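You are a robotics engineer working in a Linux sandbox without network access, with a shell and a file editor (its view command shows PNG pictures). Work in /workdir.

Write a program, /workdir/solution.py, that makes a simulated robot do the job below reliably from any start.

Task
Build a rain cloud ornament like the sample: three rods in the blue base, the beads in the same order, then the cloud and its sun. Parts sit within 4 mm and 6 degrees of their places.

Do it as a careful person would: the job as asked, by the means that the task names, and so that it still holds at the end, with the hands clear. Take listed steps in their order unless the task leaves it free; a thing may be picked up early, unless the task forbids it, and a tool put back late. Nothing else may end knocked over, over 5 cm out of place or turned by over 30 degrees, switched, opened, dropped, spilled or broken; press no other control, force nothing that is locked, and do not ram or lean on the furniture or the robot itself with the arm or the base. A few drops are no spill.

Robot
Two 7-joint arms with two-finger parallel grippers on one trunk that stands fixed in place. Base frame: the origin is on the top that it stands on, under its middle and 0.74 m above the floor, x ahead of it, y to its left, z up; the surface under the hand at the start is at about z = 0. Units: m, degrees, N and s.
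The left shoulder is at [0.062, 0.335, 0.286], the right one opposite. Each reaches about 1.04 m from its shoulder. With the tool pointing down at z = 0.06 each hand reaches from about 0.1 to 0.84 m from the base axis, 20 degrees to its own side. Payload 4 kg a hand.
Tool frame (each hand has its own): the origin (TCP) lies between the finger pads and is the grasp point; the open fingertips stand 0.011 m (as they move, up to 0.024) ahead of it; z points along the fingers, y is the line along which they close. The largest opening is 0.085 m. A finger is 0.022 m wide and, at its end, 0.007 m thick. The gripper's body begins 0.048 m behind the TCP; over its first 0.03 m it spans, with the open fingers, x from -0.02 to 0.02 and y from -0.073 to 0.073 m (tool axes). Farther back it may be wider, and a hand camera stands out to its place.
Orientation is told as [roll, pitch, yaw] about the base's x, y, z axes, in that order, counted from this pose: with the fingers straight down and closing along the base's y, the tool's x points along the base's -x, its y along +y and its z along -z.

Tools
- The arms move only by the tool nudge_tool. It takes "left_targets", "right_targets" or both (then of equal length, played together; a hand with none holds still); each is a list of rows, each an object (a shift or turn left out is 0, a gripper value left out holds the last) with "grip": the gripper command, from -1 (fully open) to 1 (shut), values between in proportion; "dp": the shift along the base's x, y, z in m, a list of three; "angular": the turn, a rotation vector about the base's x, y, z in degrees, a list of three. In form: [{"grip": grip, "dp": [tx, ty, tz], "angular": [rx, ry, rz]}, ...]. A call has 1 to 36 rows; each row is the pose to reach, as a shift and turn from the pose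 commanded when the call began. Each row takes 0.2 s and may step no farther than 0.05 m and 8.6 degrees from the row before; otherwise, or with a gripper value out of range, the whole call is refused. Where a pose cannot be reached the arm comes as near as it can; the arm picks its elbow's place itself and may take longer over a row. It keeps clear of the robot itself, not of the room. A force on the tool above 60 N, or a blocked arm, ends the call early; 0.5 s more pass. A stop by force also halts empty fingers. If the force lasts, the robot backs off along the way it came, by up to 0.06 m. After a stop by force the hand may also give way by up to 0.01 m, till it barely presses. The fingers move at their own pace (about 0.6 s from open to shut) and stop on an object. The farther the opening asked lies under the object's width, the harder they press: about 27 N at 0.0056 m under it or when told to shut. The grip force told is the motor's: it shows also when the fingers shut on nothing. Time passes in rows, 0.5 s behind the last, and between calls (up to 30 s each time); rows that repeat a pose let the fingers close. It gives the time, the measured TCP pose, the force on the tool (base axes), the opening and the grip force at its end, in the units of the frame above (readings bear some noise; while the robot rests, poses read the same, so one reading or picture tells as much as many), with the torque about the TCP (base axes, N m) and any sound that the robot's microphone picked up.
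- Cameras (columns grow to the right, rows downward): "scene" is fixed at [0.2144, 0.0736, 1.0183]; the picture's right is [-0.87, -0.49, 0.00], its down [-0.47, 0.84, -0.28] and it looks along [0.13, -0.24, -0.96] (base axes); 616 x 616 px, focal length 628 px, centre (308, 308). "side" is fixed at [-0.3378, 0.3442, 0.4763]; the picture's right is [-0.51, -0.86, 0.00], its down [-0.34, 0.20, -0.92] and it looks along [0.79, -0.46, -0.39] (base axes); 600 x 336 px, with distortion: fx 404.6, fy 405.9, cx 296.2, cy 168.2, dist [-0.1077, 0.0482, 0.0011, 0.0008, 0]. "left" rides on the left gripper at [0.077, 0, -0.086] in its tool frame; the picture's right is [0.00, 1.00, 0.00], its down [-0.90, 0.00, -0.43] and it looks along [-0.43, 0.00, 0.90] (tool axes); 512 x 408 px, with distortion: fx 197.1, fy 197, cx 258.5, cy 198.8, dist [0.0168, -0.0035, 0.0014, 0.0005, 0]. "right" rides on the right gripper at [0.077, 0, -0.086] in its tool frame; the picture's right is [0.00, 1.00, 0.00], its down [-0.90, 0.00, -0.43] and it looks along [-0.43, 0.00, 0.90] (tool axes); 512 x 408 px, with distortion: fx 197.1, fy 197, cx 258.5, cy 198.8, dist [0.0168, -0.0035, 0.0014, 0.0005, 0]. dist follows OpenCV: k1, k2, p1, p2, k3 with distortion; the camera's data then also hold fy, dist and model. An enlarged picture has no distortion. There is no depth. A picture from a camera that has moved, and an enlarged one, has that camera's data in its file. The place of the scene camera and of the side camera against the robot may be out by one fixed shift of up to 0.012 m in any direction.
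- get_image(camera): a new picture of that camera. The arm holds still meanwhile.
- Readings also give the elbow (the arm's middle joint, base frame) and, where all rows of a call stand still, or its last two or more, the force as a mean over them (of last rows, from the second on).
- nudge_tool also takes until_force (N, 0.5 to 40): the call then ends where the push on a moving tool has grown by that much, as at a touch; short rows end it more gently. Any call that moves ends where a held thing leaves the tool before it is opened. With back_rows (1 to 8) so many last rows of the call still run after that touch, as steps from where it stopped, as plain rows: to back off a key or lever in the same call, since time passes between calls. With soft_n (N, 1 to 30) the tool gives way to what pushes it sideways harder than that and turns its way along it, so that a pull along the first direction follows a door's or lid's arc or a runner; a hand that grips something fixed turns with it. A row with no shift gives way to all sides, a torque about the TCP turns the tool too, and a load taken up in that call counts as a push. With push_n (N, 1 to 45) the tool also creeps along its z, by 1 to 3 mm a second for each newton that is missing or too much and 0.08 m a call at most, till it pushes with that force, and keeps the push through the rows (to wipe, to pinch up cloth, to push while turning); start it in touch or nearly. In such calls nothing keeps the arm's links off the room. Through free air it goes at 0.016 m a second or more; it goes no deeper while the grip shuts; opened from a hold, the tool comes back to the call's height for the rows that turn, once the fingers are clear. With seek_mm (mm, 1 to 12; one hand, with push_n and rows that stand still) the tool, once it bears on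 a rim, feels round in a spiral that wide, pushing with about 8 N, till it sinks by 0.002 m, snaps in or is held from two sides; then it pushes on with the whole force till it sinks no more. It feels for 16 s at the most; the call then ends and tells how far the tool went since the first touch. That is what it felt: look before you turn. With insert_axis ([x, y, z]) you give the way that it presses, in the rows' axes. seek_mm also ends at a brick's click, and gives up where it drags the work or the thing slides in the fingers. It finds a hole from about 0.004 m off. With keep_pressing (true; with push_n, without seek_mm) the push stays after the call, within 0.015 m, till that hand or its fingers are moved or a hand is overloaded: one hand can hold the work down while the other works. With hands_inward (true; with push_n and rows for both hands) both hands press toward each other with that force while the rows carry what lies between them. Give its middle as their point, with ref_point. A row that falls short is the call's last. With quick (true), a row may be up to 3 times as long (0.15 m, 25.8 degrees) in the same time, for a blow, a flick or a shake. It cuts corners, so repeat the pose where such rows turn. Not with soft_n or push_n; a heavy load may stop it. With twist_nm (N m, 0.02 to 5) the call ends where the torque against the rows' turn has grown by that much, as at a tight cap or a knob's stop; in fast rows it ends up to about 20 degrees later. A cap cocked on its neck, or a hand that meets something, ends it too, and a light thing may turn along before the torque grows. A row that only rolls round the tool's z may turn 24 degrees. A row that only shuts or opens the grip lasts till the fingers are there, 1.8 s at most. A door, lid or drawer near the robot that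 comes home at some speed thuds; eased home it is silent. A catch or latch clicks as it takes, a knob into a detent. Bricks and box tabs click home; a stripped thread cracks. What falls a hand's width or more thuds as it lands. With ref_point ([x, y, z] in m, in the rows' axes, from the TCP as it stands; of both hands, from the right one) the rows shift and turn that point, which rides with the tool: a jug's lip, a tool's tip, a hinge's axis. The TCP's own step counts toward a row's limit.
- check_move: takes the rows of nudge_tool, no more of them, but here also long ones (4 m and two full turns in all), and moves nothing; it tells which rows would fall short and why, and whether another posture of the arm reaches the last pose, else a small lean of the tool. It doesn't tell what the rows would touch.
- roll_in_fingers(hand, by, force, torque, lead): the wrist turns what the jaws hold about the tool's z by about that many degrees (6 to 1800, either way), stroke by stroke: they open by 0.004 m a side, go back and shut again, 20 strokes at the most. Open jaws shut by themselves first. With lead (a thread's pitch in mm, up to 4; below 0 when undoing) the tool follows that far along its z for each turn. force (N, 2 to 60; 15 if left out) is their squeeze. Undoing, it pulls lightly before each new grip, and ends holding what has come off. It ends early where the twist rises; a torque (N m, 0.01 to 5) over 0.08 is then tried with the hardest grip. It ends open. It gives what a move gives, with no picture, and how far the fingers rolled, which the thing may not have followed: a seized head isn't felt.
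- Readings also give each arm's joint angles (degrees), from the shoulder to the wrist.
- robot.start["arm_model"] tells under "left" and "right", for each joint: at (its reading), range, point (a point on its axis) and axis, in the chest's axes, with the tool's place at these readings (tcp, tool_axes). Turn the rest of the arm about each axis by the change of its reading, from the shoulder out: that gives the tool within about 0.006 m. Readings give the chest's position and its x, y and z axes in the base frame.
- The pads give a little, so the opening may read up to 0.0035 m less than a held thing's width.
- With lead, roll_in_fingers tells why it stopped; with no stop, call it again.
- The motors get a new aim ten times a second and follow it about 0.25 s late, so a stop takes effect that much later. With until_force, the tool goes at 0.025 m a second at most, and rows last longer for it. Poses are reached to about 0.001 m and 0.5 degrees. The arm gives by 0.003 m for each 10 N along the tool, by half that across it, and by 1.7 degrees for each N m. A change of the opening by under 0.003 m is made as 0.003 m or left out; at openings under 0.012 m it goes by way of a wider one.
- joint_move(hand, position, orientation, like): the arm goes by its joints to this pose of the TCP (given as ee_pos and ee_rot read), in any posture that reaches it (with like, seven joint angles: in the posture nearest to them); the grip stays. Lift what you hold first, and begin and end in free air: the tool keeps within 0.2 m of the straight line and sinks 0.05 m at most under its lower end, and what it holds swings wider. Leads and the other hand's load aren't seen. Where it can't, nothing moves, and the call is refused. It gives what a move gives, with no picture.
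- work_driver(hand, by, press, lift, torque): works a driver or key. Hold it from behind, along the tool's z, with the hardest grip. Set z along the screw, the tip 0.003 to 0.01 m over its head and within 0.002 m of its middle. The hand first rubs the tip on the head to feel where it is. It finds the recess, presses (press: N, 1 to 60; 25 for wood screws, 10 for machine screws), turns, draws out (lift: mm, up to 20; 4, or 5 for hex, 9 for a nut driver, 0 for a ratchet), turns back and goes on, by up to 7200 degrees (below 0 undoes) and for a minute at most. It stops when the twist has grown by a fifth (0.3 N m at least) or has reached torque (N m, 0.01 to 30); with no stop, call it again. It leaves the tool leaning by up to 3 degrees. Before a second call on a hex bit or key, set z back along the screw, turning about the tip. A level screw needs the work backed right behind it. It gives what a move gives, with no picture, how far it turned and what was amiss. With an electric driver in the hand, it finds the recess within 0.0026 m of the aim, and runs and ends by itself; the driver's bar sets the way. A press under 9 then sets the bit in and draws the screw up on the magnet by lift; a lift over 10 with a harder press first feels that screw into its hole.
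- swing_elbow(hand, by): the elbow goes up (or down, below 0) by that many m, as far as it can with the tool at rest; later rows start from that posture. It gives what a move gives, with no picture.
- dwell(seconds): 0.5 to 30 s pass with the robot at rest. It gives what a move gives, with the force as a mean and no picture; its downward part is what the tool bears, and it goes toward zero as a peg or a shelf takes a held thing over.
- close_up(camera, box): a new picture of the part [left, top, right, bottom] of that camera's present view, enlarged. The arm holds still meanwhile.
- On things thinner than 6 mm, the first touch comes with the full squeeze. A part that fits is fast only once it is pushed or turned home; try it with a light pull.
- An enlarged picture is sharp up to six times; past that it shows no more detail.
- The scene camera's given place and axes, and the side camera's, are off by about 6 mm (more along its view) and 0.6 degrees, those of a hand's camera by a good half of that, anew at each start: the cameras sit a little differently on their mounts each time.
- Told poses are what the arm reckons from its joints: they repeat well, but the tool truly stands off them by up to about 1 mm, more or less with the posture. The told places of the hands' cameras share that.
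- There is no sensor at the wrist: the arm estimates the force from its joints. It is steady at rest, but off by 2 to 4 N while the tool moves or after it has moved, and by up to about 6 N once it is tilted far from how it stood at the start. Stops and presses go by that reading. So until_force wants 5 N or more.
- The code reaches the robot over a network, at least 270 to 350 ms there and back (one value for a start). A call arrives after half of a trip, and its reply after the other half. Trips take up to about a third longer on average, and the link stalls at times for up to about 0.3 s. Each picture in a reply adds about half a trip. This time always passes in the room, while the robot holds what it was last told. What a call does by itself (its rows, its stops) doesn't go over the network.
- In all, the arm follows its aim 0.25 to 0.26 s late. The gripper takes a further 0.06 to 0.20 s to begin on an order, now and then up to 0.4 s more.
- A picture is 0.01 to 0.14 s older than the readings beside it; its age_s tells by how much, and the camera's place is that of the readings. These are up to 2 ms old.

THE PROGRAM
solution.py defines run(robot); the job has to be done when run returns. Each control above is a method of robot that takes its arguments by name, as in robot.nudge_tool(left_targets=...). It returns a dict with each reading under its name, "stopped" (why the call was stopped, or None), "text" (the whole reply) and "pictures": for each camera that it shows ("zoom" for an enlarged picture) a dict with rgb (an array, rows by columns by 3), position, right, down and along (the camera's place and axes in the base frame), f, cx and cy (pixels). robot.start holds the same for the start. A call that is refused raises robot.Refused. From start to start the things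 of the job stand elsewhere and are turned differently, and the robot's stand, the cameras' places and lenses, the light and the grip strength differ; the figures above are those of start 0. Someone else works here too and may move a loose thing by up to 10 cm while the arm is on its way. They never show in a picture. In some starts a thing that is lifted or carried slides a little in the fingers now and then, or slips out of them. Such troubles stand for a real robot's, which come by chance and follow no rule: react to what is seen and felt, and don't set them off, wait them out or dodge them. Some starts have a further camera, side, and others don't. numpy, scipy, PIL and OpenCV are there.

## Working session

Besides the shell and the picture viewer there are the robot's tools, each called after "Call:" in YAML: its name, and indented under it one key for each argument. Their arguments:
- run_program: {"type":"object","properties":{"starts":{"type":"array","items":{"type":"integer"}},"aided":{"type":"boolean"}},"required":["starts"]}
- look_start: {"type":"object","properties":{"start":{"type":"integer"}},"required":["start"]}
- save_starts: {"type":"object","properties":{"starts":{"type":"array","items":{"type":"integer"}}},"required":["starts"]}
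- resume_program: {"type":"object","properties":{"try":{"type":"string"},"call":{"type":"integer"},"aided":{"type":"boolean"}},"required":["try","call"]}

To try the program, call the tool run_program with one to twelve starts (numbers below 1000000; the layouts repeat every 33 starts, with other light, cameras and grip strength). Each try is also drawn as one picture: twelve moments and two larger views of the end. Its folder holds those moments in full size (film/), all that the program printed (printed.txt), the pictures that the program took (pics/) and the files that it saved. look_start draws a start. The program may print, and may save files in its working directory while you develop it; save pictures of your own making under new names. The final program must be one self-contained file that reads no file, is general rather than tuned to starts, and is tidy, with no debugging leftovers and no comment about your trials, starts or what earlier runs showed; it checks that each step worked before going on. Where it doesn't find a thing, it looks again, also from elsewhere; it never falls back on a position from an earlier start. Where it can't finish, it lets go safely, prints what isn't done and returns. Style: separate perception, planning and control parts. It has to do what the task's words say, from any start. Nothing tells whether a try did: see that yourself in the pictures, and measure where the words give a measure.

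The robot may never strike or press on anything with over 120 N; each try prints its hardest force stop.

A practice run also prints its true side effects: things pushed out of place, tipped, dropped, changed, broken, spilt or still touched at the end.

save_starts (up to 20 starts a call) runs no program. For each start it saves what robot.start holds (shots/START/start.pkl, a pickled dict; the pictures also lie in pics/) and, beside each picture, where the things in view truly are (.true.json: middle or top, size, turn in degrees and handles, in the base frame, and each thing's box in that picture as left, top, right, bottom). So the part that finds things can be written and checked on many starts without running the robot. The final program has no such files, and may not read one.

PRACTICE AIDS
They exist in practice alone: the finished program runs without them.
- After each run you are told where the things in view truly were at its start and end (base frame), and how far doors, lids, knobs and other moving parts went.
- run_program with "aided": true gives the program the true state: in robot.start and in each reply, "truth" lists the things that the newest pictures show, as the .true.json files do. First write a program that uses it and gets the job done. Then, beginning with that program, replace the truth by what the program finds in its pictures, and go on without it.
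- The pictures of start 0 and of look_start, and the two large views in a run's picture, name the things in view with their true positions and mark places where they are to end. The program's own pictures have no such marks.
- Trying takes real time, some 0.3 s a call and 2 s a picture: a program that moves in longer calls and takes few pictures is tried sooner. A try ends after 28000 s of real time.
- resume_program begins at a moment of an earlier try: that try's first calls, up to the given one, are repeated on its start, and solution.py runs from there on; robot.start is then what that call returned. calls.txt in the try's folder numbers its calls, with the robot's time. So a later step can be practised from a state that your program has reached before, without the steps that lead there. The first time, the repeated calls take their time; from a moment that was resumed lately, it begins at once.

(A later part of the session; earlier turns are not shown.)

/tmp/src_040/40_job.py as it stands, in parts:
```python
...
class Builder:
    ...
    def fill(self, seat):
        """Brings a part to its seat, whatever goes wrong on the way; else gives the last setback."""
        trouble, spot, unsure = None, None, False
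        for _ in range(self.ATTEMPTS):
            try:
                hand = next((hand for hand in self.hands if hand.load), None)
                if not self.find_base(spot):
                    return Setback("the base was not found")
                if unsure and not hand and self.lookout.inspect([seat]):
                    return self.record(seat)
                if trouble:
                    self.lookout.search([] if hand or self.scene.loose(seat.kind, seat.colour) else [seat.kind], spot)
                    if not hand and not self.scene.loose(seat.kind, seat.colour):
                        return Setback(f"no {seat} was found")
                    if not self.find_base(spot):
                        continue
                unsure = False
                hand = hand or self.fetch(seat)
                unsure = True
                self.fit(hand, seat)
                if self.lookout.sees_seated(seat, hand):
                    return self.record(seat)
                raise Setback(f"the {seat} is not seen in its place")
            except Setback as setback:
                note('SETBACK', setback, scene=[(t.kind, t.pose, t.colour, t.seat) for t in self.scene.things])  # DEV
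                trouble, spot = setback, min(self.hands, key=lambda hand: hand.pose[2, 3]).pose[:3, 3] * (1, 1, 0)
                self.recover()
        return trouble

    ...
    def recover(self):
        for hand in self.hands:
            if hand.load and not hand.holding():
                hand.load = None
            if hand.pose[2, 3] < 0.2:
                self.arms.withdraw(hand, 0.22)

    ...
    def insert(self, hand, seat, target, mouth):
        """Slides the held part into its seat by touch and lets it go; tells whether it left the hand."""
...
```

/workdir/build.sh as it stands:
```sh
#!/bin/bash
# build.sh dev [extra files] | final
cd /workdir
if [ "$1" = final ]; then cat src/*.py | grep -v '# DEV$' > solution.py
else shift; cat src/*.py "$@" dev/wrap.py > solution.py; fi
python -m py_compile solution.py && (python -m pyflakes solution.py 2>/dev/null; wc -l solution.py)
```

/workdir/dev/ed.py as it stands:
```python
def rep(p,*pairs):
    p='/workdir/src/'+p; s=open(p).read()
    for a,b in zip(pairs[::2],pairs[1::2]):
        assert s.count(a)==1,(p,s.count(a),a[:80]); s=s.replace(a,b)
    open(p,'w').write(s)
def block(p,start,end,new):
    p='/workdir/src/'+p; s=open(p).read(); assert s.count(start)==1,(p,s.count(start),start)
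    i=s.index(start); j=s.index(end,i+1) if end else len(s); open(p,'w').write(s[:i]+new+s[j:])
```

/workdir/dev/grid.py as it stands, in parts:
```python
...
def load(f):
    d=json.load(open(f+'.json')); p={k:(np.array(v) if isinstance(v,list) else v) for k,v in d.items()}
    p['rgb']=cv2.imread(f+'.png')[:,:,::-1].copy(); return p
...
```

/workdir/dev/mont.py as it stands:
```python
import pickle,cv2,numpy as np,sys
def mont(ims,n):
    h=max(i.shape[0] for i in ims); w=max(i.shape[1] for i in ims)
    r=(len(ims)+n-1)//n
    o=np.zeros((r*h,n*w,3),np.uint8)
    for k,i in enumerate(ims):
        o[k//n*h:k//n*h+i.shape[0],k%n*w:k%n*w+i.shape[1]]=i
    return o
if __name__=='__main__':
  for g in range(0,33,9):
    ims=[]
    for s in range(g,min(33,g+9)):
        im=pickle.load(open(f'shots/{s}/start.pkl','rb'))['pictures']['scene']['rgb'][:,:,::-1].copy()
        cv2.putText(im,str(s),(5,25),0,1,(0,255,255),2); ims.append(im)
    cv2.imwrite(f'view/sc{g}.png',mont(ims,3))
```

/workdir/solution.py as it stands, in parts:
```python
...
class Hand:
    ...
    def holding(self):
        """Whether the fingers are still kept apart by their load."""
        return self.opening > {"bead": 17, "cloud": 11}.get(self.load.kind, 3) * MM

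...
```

```bash
cd /workdir; cat dev/ends.py; python dev/ends.py 040; python - <<'E'
import numpy as np
# base x,y,yaw ; cloud x,y,yaw ; sun x,y,yaw  (true end poses as reported)
R={300:(.191,.15,3,.193,.152,3,.234,.154,4),301:(.469,-.174,-174,.468,-.175,-173,.428,-.179,6),302:(.439,-.171,-161,.439,-.17,-161,.401,-.183,19),
303:(.364,.104,164,.363,.106,164,.324,.117,-16),304:(.276,-.212,155,.276,-.213,155,.239,-.196,-25),305:(.312,-.083,-93,.312,-.084,-94,.31,-.125,-94),
306:(.385,-.062,-176,.385,-.062,-176,.344,-.064,5),307:(.375,-.362,-115,.376,-.363,-115,.359,-.401,-114),308:(.328,-.14,111,.329,-.139,110,.315,-.1,-69),
309:(.229,-.226,8,.23,-.227,8,.27,-.222,-172),310:(.149,-.188,-5,.15,-.19,-5,.191,-.193,175)}
for s,(x,y,a,cx,cy,ca,sx,sy,sa) in R.items():
    u=np.array([np.cos(np.radians(a)),np.sin(np.radians(a))]); b=np.array([x,y])
    print(s,'cloud mm',round(np.linalg.norm([cx,cy]-b)*1000,1),'deg',ca-a,'sun mm',round(np.linalg.norm([sx,sy]-b-.0419*u)*1000,1),'deg',(sa-a+90)%180-90)
E
head -3 runs/040_start306/calls.txt; awk '{print $4,$5,$6}' runs/040_start306/calls.txt | sort | uniq -c
```

```text
import sys,glob,os,re,cv2; sys.path.insert(0,'/workdir/dev')
from mont import mont
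ims=[]
for d in sorted(sum((glob.glob(f'/workdir/runs/{a}*') for a in sys.argv[1:]),[])):
    fs=sorted(glob.glob(d+'/pics/*.png'),key=lambda f:int(os.path.basename(f).split('_')[0]))
    im=cv2.resize(cv2.imread(fs[-1]),(400,319),interpolation=cv2.INTER_AREA); cv2.putText(im,d.split('start')[-1],(4,18),0,0.6,(0,0,255),2); ims.append(im)
cv2.imwrite('/workdir/view/a.png',mont(ims,4))
300 cloud mm 2.8 deg 0 sun mm 2.1 deg 1
301 cloud mm 1.4 deg 1 sun mm 0.9 deg 0
302 cloud mm 1.0 deg 0 sun mm 2.3 deg 0
303 cloud mm 2.2 deg 0 sun mm 1.5 deg 0
304 cloud mm 1.0 deg 0 sun mm 2.0 deg 0
305 cloud mm 1.0 deg -1 sun mm 0.2 deg -1
306 cloud mm 0.0 deg 0 sun mm 1.2 deg 1
307 cloud mm 1.4 deg 0 sun mm 2.0 deg 1
308 cloud mm 1.4 deg -1 sun mm 2.2 deg 0
309 cloud mm 1.4 deg 0 sun mm 1.9 deg 0
310 cloud mm 2.2 deg 0 sun mm 1.4 deg 0
1 0.2 s get_image
2 0.7 s get_image
3 1.4 s close_up
    153 close_up  
      2 get_image  
    112 joint_move  
    194 nudge_tool  
```

View /workdir/view/a.png

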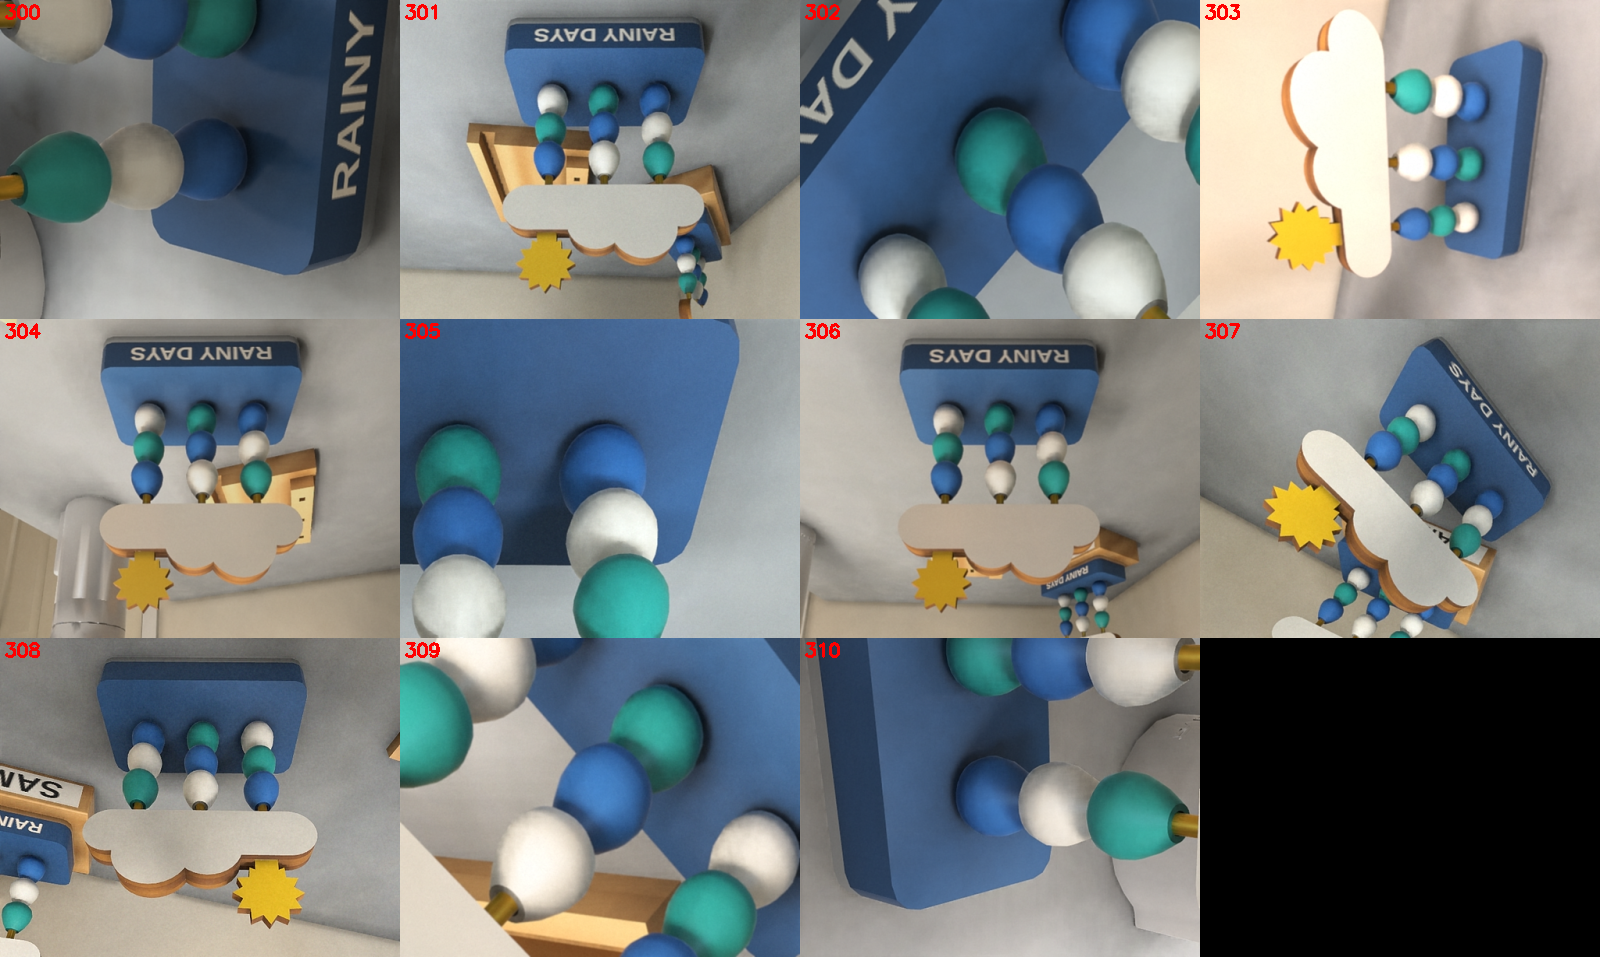

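```bash
cd /workdir && cat > dev/ends.py <<'E'
import sys,glob,os,json,cv2,numpy as np; sys.path.insert(0,'/workdir/dev')
from mont import mont
ims=[]
for d in sorted(sum((glob.glob(f'/workdir/runs/{a}*') for a in sys.argv[1:]),[])):
    fs=sorted(glob.glob(d+'/pics/*.png'),key=lambda f:int(os.path.basename(f).split('_')[0]))[-13:]
    J=[json.load(open(f[:-3]+'json')) for f in fs]
    f=min((j['f'],f) for j,f in zip(J,fs) if np.linalg.norm(np.subtract(j['position'],J[-1]['position']))<.005)[1]
    im=cv2.resize(cv2.imread(f),(400,319),interpolation=cv2.INTER_AREA); cv2.putText(im,d.split('start')[-1],(4,18),0,0.6,(0,0,255),2); ims.append(im)
cv2.imwrite('/workdir/view/a.png',mont(ims,4 if len(ims)>6 else 3))
E
python dev/ends.py 040_start300 040_start302 040_start305 040_start309 040_start310
```

```text
(no output)
```

View /workdir/view/a.png

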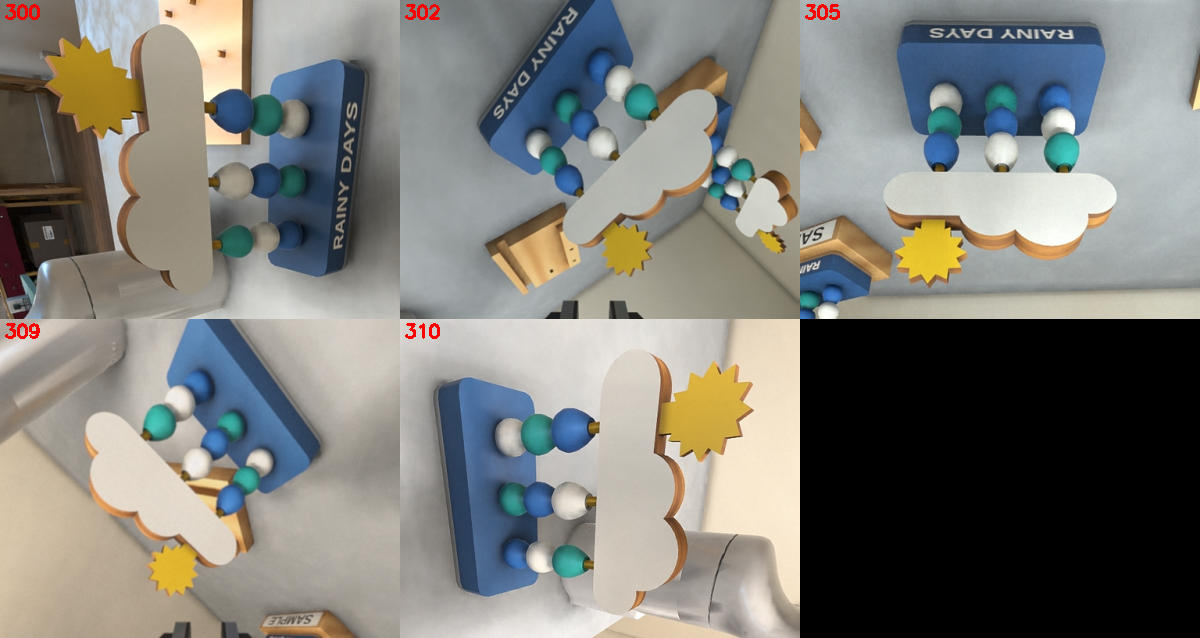

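```bash
cd /workdir && python - <<'E'
import sys; sys.path.insert(0,'dev')
from ed import *
rep('40_job.py',
'''                trouble, spot = setback, min(''','''                print(f"Setback: {setback}.")
                trouble, spot = setback, min(''',
'''            if hand.load and not hand.holding():
                hand.load = None
''','''            if hand.load and not hand.holding():
                print(f"The {hand.name} hand has lost the {hand.load}.")
                hand.load = None
''')
E
./build.sh final; awk 'length>120' solution.py; diff /tmp/final_040.py solution.py; cp solution.py /tmp/final_041.py; md5sum solution.py
```

```text
2344 solution.py
2036a2037
>                 print(f"Setback: {setback}.")
2046a2048
>                 print(f"The {hand.name} hand has lost the {hand.load}.")
ccf75f2a658ad93825220324d63bcef5  solution.py
```

Call:
run_program:
  starts: [311,312,313,314,315,316,317,318,319,320,321]

```text
start 311: the program ran to its end; ended at 652 s after 378 calls; force stops 0; side effects: none; picture: runs/041_start311/film.png
truly, at the start (base frame, m): ornament base middle [0.337, 0.22, 0.015], turned 170.0 degrees; raindrop bead middle [0.215, -0.137, 0.014], turned 159.0 degrees; raindrop bead middle [-0.024, 0.156, 0.014], turned 75.0 degrees; raindrop bead middle [0.189, 0.119, 0.026], turned -144.0 degrees; raindrop bead middle [0.366, 0.028, 0.014], turned 101.0 degrees; raindrop bead middle [0.236, 0.001, 0.014], turned 159.0 degrees; raindrop bead middle [0.298, -0.057, 0.014], turned -142.0 degrees; raindrop bead middle [0.406, -0.11, 0.014], turned -79.0 degrees; raindrop bead middle [0.181, -0.082, 0.014], turned 152.0 degrees; raindrop bead middle [0.264, -0.241, 0.014], turned 60.0 degrees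; brass rod middle [0.464, -0.227, 0.076], turned -68.0 degrees; brass rod middle [0.481, -0.269, 0.076], turned -68.0 degrees; brass rod middle [0.497, -0.31, 0.076], turned -68.0 degrees; plywood cloud middle [0.55, -0.148, 0.029], turned -175.0 degrees; plywood sun middle [0.463, -0.345, 0.039], turned -68.0 degrees; rod holder middle [0.438, -0.296, 0.02], turned -68.0 degrees
truly, at the end (base frame, m): ornament base middle [0.337, 0.22, 0.015], turned 170.0 degrees; raindrop bead middle [0.297, 0.228, 0.097], turned -133.0 degrees; raindrop bead middle [0.296, 0.227, 0.044], turned 52.0 degrees; raindrop bead middle [0.296, 0.228, 0.071], turned -173.0 degrees; raindrop bead middle [0.338, 0.22, 0.044], turned 98.0 degrees; raindrop bead middle [0.338, 0.22, 0.071], turned 148.0 degrees; raindrop bead middle [0.38, 0.213, 0.071], turned -101.0 degrees; raindrop bead middle [0.338, 0.22, 0.098], turned -76.0 degrees; raindrop bead middle [0.38, 0.213, 0.098], turned -157.0 degrees; raindrop bead middle [0.379, 0.213, 0.044], turned 109.0 degrees; brass rod middle [0.379, 0.213, 0.072], turned 34.0 degrees; brass rod middle [0.338, 0.22, 0.072], turned 35.0 degrees; brass rod middle [0.297, 0.228, 0.072], turned -39.0 degrees; plywood cloud middle [0.338, 0.221, 0.151], turned 170.0 degrees; plywood sun middle [0.298, 0.229, 0.172], turned -10.0 degrees; bead board middle [0.159, 0.116, 0.01], turned -50.0 degrees
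The ornament is built.

start 312: the program ran to its end; ended at 690 s after 394 calls; force stops 0; side effects: none; picture: runs/041_start312/film.png
truly, at the start (base frame, m): ornament base middle [0.328, 0.024, 0.015], turned 35.0 degrees; raindrop bead middle [0.022, 0.146, 0.014], turned 150.0 degrees; raindrop bead middle [0.115, 0.202, 0.014], turned -2.0 degrees; raindrop bead middle [0.089, 0.085, 0.026], turned 103.0 degrees; raindrop bead middle [0.214, 0.034, 0.014], turned -129.0 degrees; raindrop bead middle [0.051, 0.221, 0.014], turned 104.0 degrees; raindrop bead middle [0.194, 0.166, 0.014], turned -146.0 degrees; raindrop bead middle [0.199, -0.048, 0.014], turned -57.0 degrees; raindrop bead middle [0.227, 0.131, 0.01], turned 120.0 degrees; raindrop bead middle [0.351, -0.162, 0.014], turned 176.0 degrees; brass rod middle [0.453, -0.163, 0.076], turned -25.0 degrees; brass rod middle [0.494, -0.183, 0.076], turned -25.0 degrees; brass rod middle [0.534, -0.202, 0.076], turned -25.0 degrees; plywood cloud middle [0.261, -0.171, 0.029], turned 140.0 degrees; plywood sun middle [0.533, -0.251, 0.039], turned -25.0 degrees; rod holder middle [0.481, -0.232, 0.02], turned -25.0 degrees
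truly, at the end (base frame, m): ornament base middle [0.328, 0.024, 0.015], turned 35.0 degrees; raindrop bead middle [0.294, 0.0, 0.044], turned 78.0 degrees; raindrop bead middle [0.363, 0.048, 0.044], turned -178.0 degrees; raindrop bead middle [0.328, 0.024, 0.044], turned 70.0 degrees; raindrop bead middle [0.295, 0.0, 0.098], turned -51.0 degrees; raindrop bead middle [0.363, 0.049, 0.098], turned -75.0 degrees; raindrop bead middle [0.329, 0.024, 0.098], turned 168.0 degrees; raindrop bead middle [0.294, 0.0, 0.071], turned -95.0 degrees; raindrop bead middle [0.362, 0.048, 0.071], turned -126.0 degrees; raindrop bead middle [0.328, 0.025, 0.071], turned -159.0 degrees; brass rod middle [0.328, 0.024, 0.072], turned 4.0 degrees; brass rod middle [0.294, 0.0, 0.072], turned 5.0 degrees; brass rod middle [0.363, 0.048, 0.072], turned 35.0 degrees; plywood cloud middle [0.329, 0.024, 0.151], turned 36.0 degrees; plywood sun middle [0.363, 0.049, 0.172], turned 35.0 degrees; bead board middle [0.102, 0.089, 0.01], turned -45.0 degrees
Setback: the fingers did not close on the teal bead.
The ornament is built.

start 313: the program ran to its end; ended at 786 s after 433 calls; force stops 0; side effects: none; picture: runs/041_start313/film.png
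truly, at the start (base frame, m): ornament base middle [0.419, -0.116, 0.015], turned -25.0 degrees; raindrop bead middle [0.281, 0.21, 0.014], turned -62.0 degrees; raindrop bead middle [0.471, -0.012, 0.014], turned -69.0 degrees; raindrop bead middle [0.371, 0.218, 0.014], turned 82.0 degrees; raindrop bead middle [0.187, 0.024, 0.026], turned -157.0 degrees; raindrop bead middle [0.211, -0.196, 0.014], turned -46.0 degrees; raindrop bead middle [0.233, 0.142, 0.014], turned -30.0 degrees; raindrop bead middle [0.22, 0.195, 0.014], turned -55.0 degrees; raindrop bead middle [0.313, -0.022, 0.011], turned 55.0 degrees; raindrop bead middle [0.246, -0.117, 0.014], turned -92.0 degrees; brass rod middle [0.326, -0.337, 0.076], turned -120.0 degrees; brass rod middle [0.304, -0.376, 0.076], turned -120.0 degrees; brass rod middle [0.281, -0.415, 0.076], turned -120.0 degrees; plywood cloud middle [0.462, -0.277, 0.029], turned -111.0 degrees; plywood sun middle [0.232, -0.41, 0.039], turned -120.0 degrees; sample ornament middle [0.617, -0.216, 0.121], turned -63.0 degrees
truly, at the end (base frame, m): ornament base middle [0.419, -0.116, 0.015], turned -25.0 degrees; raindrop bead middle [0.419, -0.116, 0.071], turned -107.0 degrees; raindrop bead middle [0.42, -0.116, 0.098], turned -86.0 degrees; raindrop bead middle [0.419, -0.117, 0.044], turned 42.0 degrees; raindrop bead middle [0.381, -0.098, 0.098], turned -143.0 degrees; raindrop bead middle [0.381, -0.098, 0.044], turned -19.0 degrees; raindrop bead middle [0.381, -0.098, 0.071], turned 4.0 degrees; raindrop bead middle [0.457, -0.134, 0.044], turned -116.0 degrees; raindrop bead middle [0.457, -0.134, 0.071], turned 42.0 degrees; raindrop bead middle [0.458, -0.134, 0.098], turned -11.0 degrees; brass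 rod middle [0.419, -0.116, 0.072], turned -84.0 degrees; brass rod middle [0.381, -0.098, 0.072], turned -115.0 degrees; brass rod middle [0.457, -0.134, 0.072], turned -69.0 degrees; plywood cloud middle [0.421, -0.116, 0.151], turned -25.0 degrees; plywood sun middle [0.458, -0.133, 0.172], turned -25.0 degrees; sample ornament middle [0.617, -0.216, 0.121], turned -63.0 degrees
Setback: the left arm did not get through.
The left hand has lost the sun.
The ornament is built.

start 314: the program ran to its end; ended at 683 s after 403 calls; force stops 0; side effects: none; picture: runs/041_start314/film.png
truly, at the start (base frame, m): ornament base middle [0.366, -0.154, 0.015], turned 62.0 degrees; raindrop bead middle [0.208, 0.147, 0.01], turned -36.0 degrees; raindrop bead middle [0.084, 0.069, 0.014], turned -24.0 degrees; raindrop bead middle [0.251, 0.078, 0.014], turned -60.0 degrees; raindrop bead middle [0.091, 0.006, 0.026], turned 96.0 degrees; raindrop bead middle [0.264, 0.128, 0.014], turned -75.0 degrees; raindrop bead middle [0.188, 0.027, 0.026], turned -96.0 degrees; raindrop bead middle [0.234, -0.071, 0.014], turned 63.0 degrees; raindrop bead middle [0.092, 0.13, 0.014], turned 122.0 degrees; raindrop bead middle [0.246, -0.26, 0.014], turned 104.0 degrees; brass rod middle [0.463, -0.27, 0.076], turned -67.0 degrees; brass rod middle [0.481, -0.312, 0.076], turned -67.0 degrees; brass rod middle [0.498, -0.353, 0.076], turned -67.0 degrees; plywood cloud middle [0.576, -0.233, 0.029], turned 9.0 degrees; plywood sun middle [0.465, -0.389, 0.039], turned -67.0 degrees; sample ornament middle [0.641, -0.052, 0.121], turned -33.0 degrees
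truly, at the end (base frame, m): ornament base middle [0.366, -0.154, 0.015], turned 62.0 degrees; raindrop bead middle [0.386, -0.117, 0.098], turned 172.0 degrees; raindrop bead middle [0.387, -0.117, 0.044], turned -81.0 degrees; raindrop bead middle [0.366, -0.154, 0.044], turned -86.0 degrees; raindrop bead middle [0.387, -0.117, 0.071], turned 127.0 degrees; raindrop bead middle [0.346, -0.191, 0.044], turned -163.0 degrees; raindrop bead middle [0.346, -0.191, 0.071], turned -42.0 degrees; raindrop bead middle [0.367, -0.155, 0.098], turned 40.0 degrees; raindrop bead middle [0.347, -0.191, 0.098], turned 54.0 degrees; raindrop bead middle [0.367, -0.154, 0.071], turned 132.0 degrees; brass rod middle [0.346, -0.191, 0.072], turned -43.0 degrees; brass rod middle [0.367, -0.154, 0.072], turned -13.0 degrees; brass rod middle [0.387, -0.117, 0.072], turned -29.0 degrees; plywood cloud middle [0.368, -0.153, 0.151], turned 61.0 degrees; plywood sun middle [0.388, -0.117, 0.172], turned -118.0 degrees; bead board middle [0.173, 0.018, 0.01], turned -45.0 degrees
Setback: the teal bead is not where it was.
Setback: the blue bead is not where it was.
The ornament is built.

start 315: the program ran to its end; ended at 623 s after 386 calls; force stops 0; side effects: none; picture: runs/041_start315/film.png
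truly, at the start (base frame, m): ornament base middle [0.321, -0.237, 0.015], turned 75.0 degrees; raindrop bead middle [0.124, 0.127, 0.014], turned 132.0 degrees; raindrop bead middle [0.049, 0.069, 0.014], turned -50.0 degrees; raindrop bead middle [0.069, 0.117, 0.014], turned 57.0 degrees; raindrop bead middle [0.208, 0.164, 0.014], turned 140.0 degrees; raindrop bead middle [0.184, 0.015, 0.014], turned -33.0 degrees; raindrop bead middle [0.293, -0.117, 0.014], turned 113.0 degrees; raindrop bead middle [0.404, -0.063, 0.014], turned -4.0 degrees; raindrop bead middle [0.38, -0.02, 0.014], turned -139.0 degrees; raindrop bead middle [0.329, 0.018, 0.014], turned 136.0 degrees; brass rod middle [0.549, -0.213, 0.076], turned -51.0 degrees; brass rod middle [0.578, -0.247, 0.076], turned -51.0 degrees; brass rod middle [0.606, -0.282, 0.076], turned -51.0 degrees; plywood cloud middle [0.432, -0.105, 0.029], turned 52.0 degrees; plywood sun middle [0.584, -0.326, 0.039], turned -51.0 degrees; sample ornament middle [0.715, -0.103, 0.121], turned -14.0 degrees
truly, at the end (base frame, m): ornament base middle [0.321, -0.237, 0.015], turned 75.0 degrees; raindrop bead middle [0.311, -0.277, 0.044], turned 137.0 degrees; raindrop bead middle [0.332, -0.197, 0.044], turned 62.0 degrees; raindrop bead middle [0.332, -0.197, 0.071], turned -23.0 degrees; raindrop bead middle [0.311, -0.277, 0.098], turned 140.0 degrees; raindrop bead middle [0.333, -0.196, 0.098], turned -64.0 degrees; raindrop bead middle [0.321, -0.236, 0.098], turned 128.0 degrees; raindrop bead middle [0.311, -0.278, 0.071], turned -79.0 degrees; raindrop bead middle [0.321, -0.237, 0.044], turned -117.0 degrees; raindrop bead middle [0.321, -0.237, 0.071], turned 98.0 degrees; brass rod middle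 [0.321, -0.237, 0.072], turned -30.0 degrees; brass rod middle [0.311, -0.278, 0.072], turned -14.0 degrees; brass rod middle [0.332, -0.196, 0.072], turned -30.0 degrees; plywood cloud middle [0.322, -0.235, 0.151], turned 76.0 degrees; plywood sun middle [0.333, -0.195, 0.172], turned -104.0 degrees; bead board middle [0.154, -0.073, 0.01], turned -31.0 degrees
Setback: the right arm did not get through.
The right hand has lost the white bead.
The ornament is built.

start 316: the program ran to its end; ended at 622 s after 375 calls; force stops 0; side effects: none; picture: runs/041_start316/film.png
truly, at the start (base frame, m): ornament base middle [0.359, -0.12, 0.015], turned -92.0 degrees; raindrop bead middle [0.393, 0.2, 0.014], turned -87.0 degrees; raindrop bead middle [0.43, 0.059, 0.014], turned 100.0 degrees; raindrop bead middle [0.183, -0.029, 0.01], turned 93.0 degrees; raindrop bead middle [0.195, 0.182, 0.014], turned -117.0 degrees; raindrop bead middle [0.24, -0.168, 0.014], turned 134.0 degrees; raindrop bead middle [0.455, 0.108, 0.014], turned 62.0 degrees; raindrop bead middle [0.276, -0.08, 0.014], turned -25.0 degrees; raindrop bead middle [0.289, 0.236, 0.014], turned 57.0 degrees; raindrop bead middle [0.456, -0.026, 0.014], turned 9.0 degrees; brass rod middle [0.334, -0.379, 0.076], turned -122.0 degrees; brass rod middle [0.31, -0.417, 0.076], turned -122.0 degrees; brass rod middle [0.286, -0.455, 0.076], turned -122.0 degrees; plywood cloud middle [0.506, -0.131, 0.029], turned -154.0 degrees; plywood sun middle [0.238, -0.448, 0.039], turned -122.0 degrees; sample ornament middle [0.628, -0.298, 0.121], turned -111.0 degrees
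truly, at the end (base frame, m): ornament base middle [0.359, -0.12, 0.015], turned -92.0 degrees; raindrop bead middle [0.361, -0.078, 0.044], turned -91.0 degrees; raindrop bead middle [0.36, -0.12, 0.098], turned 104.0 degrees; raindrop bead middle [0.358, -0.162, 0.071], turned 130.0 degrees; raindrop bead middle [0.362, -0.078, 0.098], turned -164.0 degrees; raindrop bead middle [0.357, -0.163, 0.098], turned 140.0 degrees; raindrop bead middle [0.361, -0.079, 0.071], turned 72.0 degrees; raindrop bead middle [0.357, -0.162, 0.044], turned -94.0 degrees; raindrop bead middle [0.359, -0.12, 0.044], turned 7.0 degrees; raindrop bead middle [0.36, -0.12, 0.071], turned -16.0 degrees; brass rod middle [0.359, -0.12, 0.072], turned -93.0 degrees; brass rod middle [0.361, -0.078, 0.072], turned -93.0 degrees; brass rod middle [0.357, -0.163, 0.072], turned -48.0 degrees; plywood cloud middle [0.359, -0.122, 0.151], turned -93.0 degrees; plywood sun middle [0.357, -0.163, 0.172], turned -92.0 degrees; bead board middle [0.254, 0.082, 0.01], turned -100.0 degrees
The ornament is built.

start 317: the program ran to its end; ended at 770 s after 434 calls; force stops 0; side effects: none; picture: runs/041_start317/film.png
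truly, at the start (base frame, m): ornament base middle [0.312, -0.095, 0.015], turned 105.0 degrees; raindrop bead middle [0.281, 0.217, 0.026], turned -16.0 degrees; raindrop bead middle [0.303, 0.302, 0.014], turned -6.0 degrees; raindrop bead middle [0.188, -0.028, 0.014], turned 15.0 degrees; raindrop bead middle [0.399, -0.127, 0.014], turned 141.0 degrees; raindrop bead middle [0.41, 0.287, 0.014], turned -101.0 degrees; raindrop bead middle [0.376, 0.336, 0.014], turned -115.0 degrees; raindrop bead middle [0.228, 0.309, 0.014], turned 37.0 degrees; raindrop bead middle [0.435, 0.006, 0.014], turned -121.0 degrees; raindrop bead middle [0.445, -0.072, 0.014], turned -33.0 degrees; brass rod middle [0.444, -0.259, 0.076], turned -107.0 degrees; brass rod middle [0.43, -0.302, 0.076], turned -107.0 degrees; brass rod middle [0.417, -0.345, 0.076], turned -107.0 degrees; plywood cloud middle [0.171, -0.233, 0.029], turned -95.0 degrees; plywood sun middle [0.369, -0.351, 0.039], turned -107.0 degrees; sample ornament middle [0.611, -0.278, 0.121], turned -60.0 degrees
truly, at the end (base frame, m): ornament base middle [0.312, -0.095, 0.015], turned 105.0 degrees; raindrop bead middle [0.323, -0.135, 0.044], turned -19.0 degrees; raindrop bead middle [0.323, -0.136, 0.071], turned -40.0 degrees; raindrop bead middle [0.323, -0.136, 0.098], turned 15.0 degrees; raindrop bead middle [0.301, -0.055, 0.071], turned 112.0 degrees; raindrop bead middle [0.301, -0.055, 0.098], turned 97.0 degrees; raindrop bead middle [0.301, -0.054, 0.044], turned -178.0 degrees; raindrop bead middle [0.312, -0.095, 0.098], turned 51.0 degrees; raindrop bead middle [0.312, -0.095, 0.044], turned -80.0 degrees; raindrop bead middle [0.312, -0.094, 0.071], turned 5.0 degrees; brass rod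 middle [0.301, -0.054, 0.072], turned -104.0 degrees; brass rod middle [0.312, -0.095, 0.072], turned -60.0 degrees; brass rod middle [0.323, -0.135, 0.072], turned -44.0 degrees; plywood cloud middle [0.313, -0.094, 0.151], turned 105.0 degrees; plywood sun middle [0.302, -0.055, 0.172], turned -74.0 degrees; rod holder middle [0.38, -0.297, 0.02], turned -107.0 degrees
Setback: the white bead has turned in the fingers.
Setback: the left arm did not get through.
The left hand has lost the blue bead.
Setback: the cloud did not come along.
The left hand has lost the cloud.
The ornament is built.

start 318: the program ran to its end; ended at 625 s after 386 calls; force stops 0; side effects: none; picture: runs/041_start318/film.png
truly, at the start (base frame, m): ornament base middle [0.415, -0.189, 0.015], turned -170.0 degrees; raindrop bead middle [0.309, -0.03, 0.014], turned -16.0 degrees; raindrop bead middle [0.446, 0.147, 0.014], turned -81.0 degrees; raindrop bead middle [0.289, -0.076, 0.014], turned 64.0 degrees; raindrop bead middle [0.265, -0.147, 0.014], turned 147.0 degrees; raindrop bead middle [0.411, -0.081, 0.014], turned 34.0 degrees; raindrop bead middle [0.197, -0.203, 0.014], turned -67.0 degrees; raindrop bead middle [0.451, -0.287, 0.014], turned -180.0 degrees; raindrop bead middle [0.361, 0.171, 0.026], turned -134.0 degrees; raindrop bead middle [0.361, -0.013, 0.014], turned -76.0 degrees; brass rod middle [0.285, -0.299, 0.076], turned -69.0 degrees; brass rod middle [0.301, -0.341, 0.076], turned -69.0 degrees; brass rod middle [0.316, -0.383, 0.076], turned -69.0 degrees; plywood cloud middle [0.521, -0.382, 0.029], turned 54.0 degrees; plywood sun middle [0.281, -0.417, 0.039], turned -69.0 degrees; sample ornament middle [0.631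, -0.153, 0.121], turned -105.0 degrees
truly, at the end (base frame, m): ornament base middle [0.415, -0.189, 0.015], turned -170.0 degrees; raindrop bead middle [0.456, -0.181, 0.044], turned 9.0 degrees; raindrop bead middle [0.373, -0.196, 0.044], turned -78.0 degrees; raindrop bead middle [0.457, -0.182, 0.098], turned 73.0 degrees; raindrop bead middle [0.415, -0.189, 0.044], turned -178.0 degrees; raindrop bead middle [0.374, -0.196, 0.098], turned -4.0 degrees; raindrop bead middle [0.416, -0.189, 0.098], turned -56.0 degrees; raindrop bead middle [0.457, -0.181, 0.071], turned -152.0 degrees; raindrop bead middle [0.373, -0.195, 0.071], turned 164.0 degrees; raindrop bead middle [0.415, -0.189, 0.071], turned -62.0 degrees; brass rod middle [0.374, -0.196, 0.072], turned -34.0 degrees; brass rod middle [0.457, -0.182, 0.072], turned -36.0 degrees; brass rod middle [0.415, -0.189, 0.072], turned -21.0 degrees; plywood cloud middle [0.415, -0.189, 0.151], turned -170.0 degrees; plywood sun middle [0.375, -0.196, 0.172], turned 10.0 degrees; bead board middle [0.319, 0.103, 0.01], turned -82.0 degrees
Setback: the fingers did not close on the blue bead.
The ornament is built.

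start 319: the program ran to its end; ended at 648 s after 381 calls; force stops 0; side effects: none; picture: runs/041_start319/film.png
truly, at the start (base frame, m): ornament base middle [0.187, -0.195, 0.015], turned 137.0 degrees; raindrop bead middle [0.403, -0.016, 0.014], turned 48.0 degrees; raindrop bead middle [0.252, 0.007, 0.026], turned -21.0 degrees; raindrop bead middle [0.166, 0.152, 0.014], turned -135.0 degrees; raindrop bead middle [0.282, -0.044, 0.014], turned 83.0 degrees; raindrop bead middle [0.379, 0.165, 0.014], turned -91.0 degrees; raindrop bead middle [0.328, -0.157, 0.014], turned -92.0 degrees; raindrop bead middle [0.349, -0.274, 0.014], turned -28.0 degrees; raindrop bead middle [0.419, -0.161, 0.014], turned 136.0 degrees; raindrop bead middle [0.352, -0.096, 0.014], turned 52.0 degrees; brass rod middle [0.306, -0.362, 0.076], turned -89.0 degrees; brass rod middle [0.306, -0.407, 0.076], turned -89.0 degrees; brass rod middle [0.307, -0.452, 0.076], turned -89.0 degrees; plywood cloud middle [0.392, -0.582, 0.029], turned 77.0 degrees; plywood sun middle [0.263, -0.473, 0.039], turned -89.0 degrees; rod holder middle [0.257, -0.418, 0.02], turned -89.0 degrees
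truly, at the end (base frame, m): ornament base middle [0.187, -0.195, 0.015], turned 137.0 degrees; raindrop bead middle [0.218, -0.224, 0.044], turned 22.0 degrees; raindrop bead middle [0.157, -0.166, 0.044], turned -106.0 degrees; raindrop bead middle [0.157, -0.166, 0.071], turned 99.0 degrees; raindrop bead middle [0.218, -0.225, 0.098], turned 83.0 degrees; raindrop bead middle [0.157, -0.167, 0.098], turned -66.0 degrees; raindrop bead middle [0.187, -0.196, 0.098], turned -97.0 degrees; raindrop bead middle [0.218, -0.224, 0.071], turned -23.0 degrees; raindrop bead middle [0.187, -0.195, 0.044], turned 116.0 degrees; raindrop bead middle [0.188, -0.196, 0.071], turned 38.0 degrees; brass rod middle [0.187, -0.196, 0.072], turned -88.0 degrees; brass rod middle [0.218, -0.224, 0.072], turned -59.0 degrees; brass rod middle [0.157, -0.167, 0.072], turned -10.0 degrees; plywood cloud middle [0.187, -0.195, 0.151], turned 136.0 degrees; plywood sun middle [0.157, -0.167, 0.172], turned 137.0 degrees; bead board middle [0.221, 0.053, 0.01], turned -97.0 degrees
Setback: the white bead is not where it was.
The ornament is built.

start 320: the program ran to its end; ended at 600 s after 366 calls; force stops 0; side effects: none; picture: runs/041_start320/film.png
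truly, at the start (base frame, m): ornament base middle [0.256, -0.176, 0.015], turned 78.0 degrees; raindrop bead middle [0.283, 0.237, 0.014], turned 38.0 degrees; raindrop bead middle [0.482, 0.143, 0.014], turned 141.0 degrees; raindrop bead middle [0.458, 0.01, 0.014], turned 145.0 degrees; raindrop bead middle [0.389, -0.173, 0.014], turned -107.0 degrees; raindrop bead middle [0.229, 0.212, 0.014], turned 89.0 degrees; raindrop bead middle [0.419, -0.124, 0.014], turned 37.0 degrees; raindrop bead middle [0.413, 0.205, 0.014], turned -160.0 degrees; raindrop bead middle [0.34, 0.192, 0.014], turned -169.0 degrees; raindrop bead middle [0.335, -0.038, 0.014], turned -93.0 degrees; brass rod middle [0.398, -0.321, 0.076], turned -90.0 degrees; brass rod middle [0.398, -0.366, 0.076], turned -90.0 degrees; brass rod middle [0.398, -0.411, 0.076], turned -90.0 degrees; plywood cloud middle [0.205, -0.472, 0.029], turned -35.0 degrees; plywood sun middle [0.353, -0.431, 0.039], turned -90.0 degrees; sample ornament middle [0.528, -0.414, 0.121], turned -107.0 degrees
truly, at the end (base frame, m): ornament base middle [0.256, -0.176, 0.015], turned 78.0 degrees; raindrop bead middle [0.247, -0.217, 0.044], turned -66.0 degrees; raindrop bead middle [0.248, -0.217, 0.071], turned 82.0 degrees; raindrop bead middle [0.256, -0.176, 0.044], turned 93.0 degrees; raindrop bead middle [0.248, -0.217, 0.098], turned -118.0 degrees; raindrop bead middle [0.266, -0.135, 0.098], turned 74.0 degrees; raindrop bead middle [0.256, -0.176, 0.098], turned 27.0 degrees; raindrop bead middle [0.264, -0.135, 0.044], turned 120.0 degrees; raindrop bead middle [0.265, -0.136, 0.071], turned 163.0 degrees; raindrop bead middle [0.256, -0.177, 0.071], turned -87.0 degrees; brass rod middle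 [0.256, -0.176, 0.072], turned -103.0 degrees; brass rod middle [0.248, -0.217, 0.072], turned -132.0 degrees; brass rod middle [0.265, -0.135, 0.072], turned -87.0 degrees; plywood cloud middle [0.258, -0.175, 0.151], turned 78.0 degrees; plywood sun middle [0.267, -0.135, 0.172], turned 77.0 degrees; rod holder middle [0.348, -0.376, 0.02], turned -90.0 degrees
The ornament is built.

start 321: the program ran to its end; ended at 621 s after 399 calls; force stops 0; side effects: none; picture: runs/041_start321/film.png
truly, at the start (base frame, m): ornament base middle [0.361, -0.087, 0.015], turned 39.0 degrees; raindrop bead middle [0.259, 0.075, 0.014], turned 142.0 degrees; raindrop bead middle [0.129, 0.116, 0.014], turned -31.0 degrees; raindrop bead middle [0.19, 0.177, 0.014], turned -30.0 degrees; raindrop bead middle [0.252, -0.223, 0.014], turned -97.0 degrees; raindrop bead middle [0.339, -0.242, 0.014], turned -9.0 degrees; raindrop bead middle [0.236, -0.016, 0.026], turned -176.0 degrees; raindrop bead middle [0.432, -0.124, 0.014], turned 130.0 degrees; raindrop bead middle [0.411, -0.238, 0.014], turned 147.0 degrees; raindrop bead middle [0.34, -0.329, 0.014], turned 131.0 degrees; brass rod middle [0.509, -0.25, 0.076], turned -49.0 degrees; brass rod middle [0.538, -0.284, 0.076], turned -49.0 degrees; brass rod middle [0.568, -0.318, 0.076], turned -49.0 degrees; plywood cloud middle [0.612, -0.402, 0.029], turned -133.0 degrees; plywood sun middle [0.547, -0.362, 0.039], turned -49.0 degrees; rod holder middle [0.507, -0.324, 0.02], turned -49.0 degrees
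truly, at the end (base frame, m): ornament base middle [0.361, -0.087, 0.015], turned 39.0 degrees; raindrop bead middle [0.362, -0.087, 0.071], turned 107.0 degrees; raindrop bead middle [0.362, -0.086, 0.098], turned -73.0 degrees; raindrop bead middle [0.361, -0.086, 0.044], turned -50.0 degrees; raindrop bead middle [0.394, -0.061, 0.071], turned -135.0 degrees; raindrop bead middle [0.329, -0.113, 0.044], turned 15.0 degrees; raindrop bead middle [0.329, -0.114, 0.071], turned -140.0 degrees; raindrop bead middle [0.394, -0.061, 0.044], turned 143.0 degrees; raindrop bead middle [0.329, -0.113, 0.098], turned 169.0 degrees; raindrop bead middle [0.394, -0.06, 0.098], turned 111.0 degrees; brass rod middle [0.362, -0.087, 0.072], turned -6.0 degrees; brass rod middle [0.329, -0.113, 0.072], turned -7.0 degrees; brass rod middle [0.394, -0.06, 0.072], turned -6.0 degrees; plywood cloud middle [0.363, -0.086, 0.151], turned 39.0 degrees; plywood sun middle [0.395, -0.06, 0.172], turned 38.0 degrees; bead board middle [0.175, -0.032, 0.01], turned -40.0 degrees
Setback: the white bead has turned in the fingers.
The ornament is built.
```

```bash
cd /workdir && md5sum solution.py /tmp/final_041.py && python dev/ends.py 041
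```

```text
ccf75f2a658ad93825220324d63bcef5  solution.py
ccf75f2a658ad93825220324d63bcef5  /tmp/final_041.py
```

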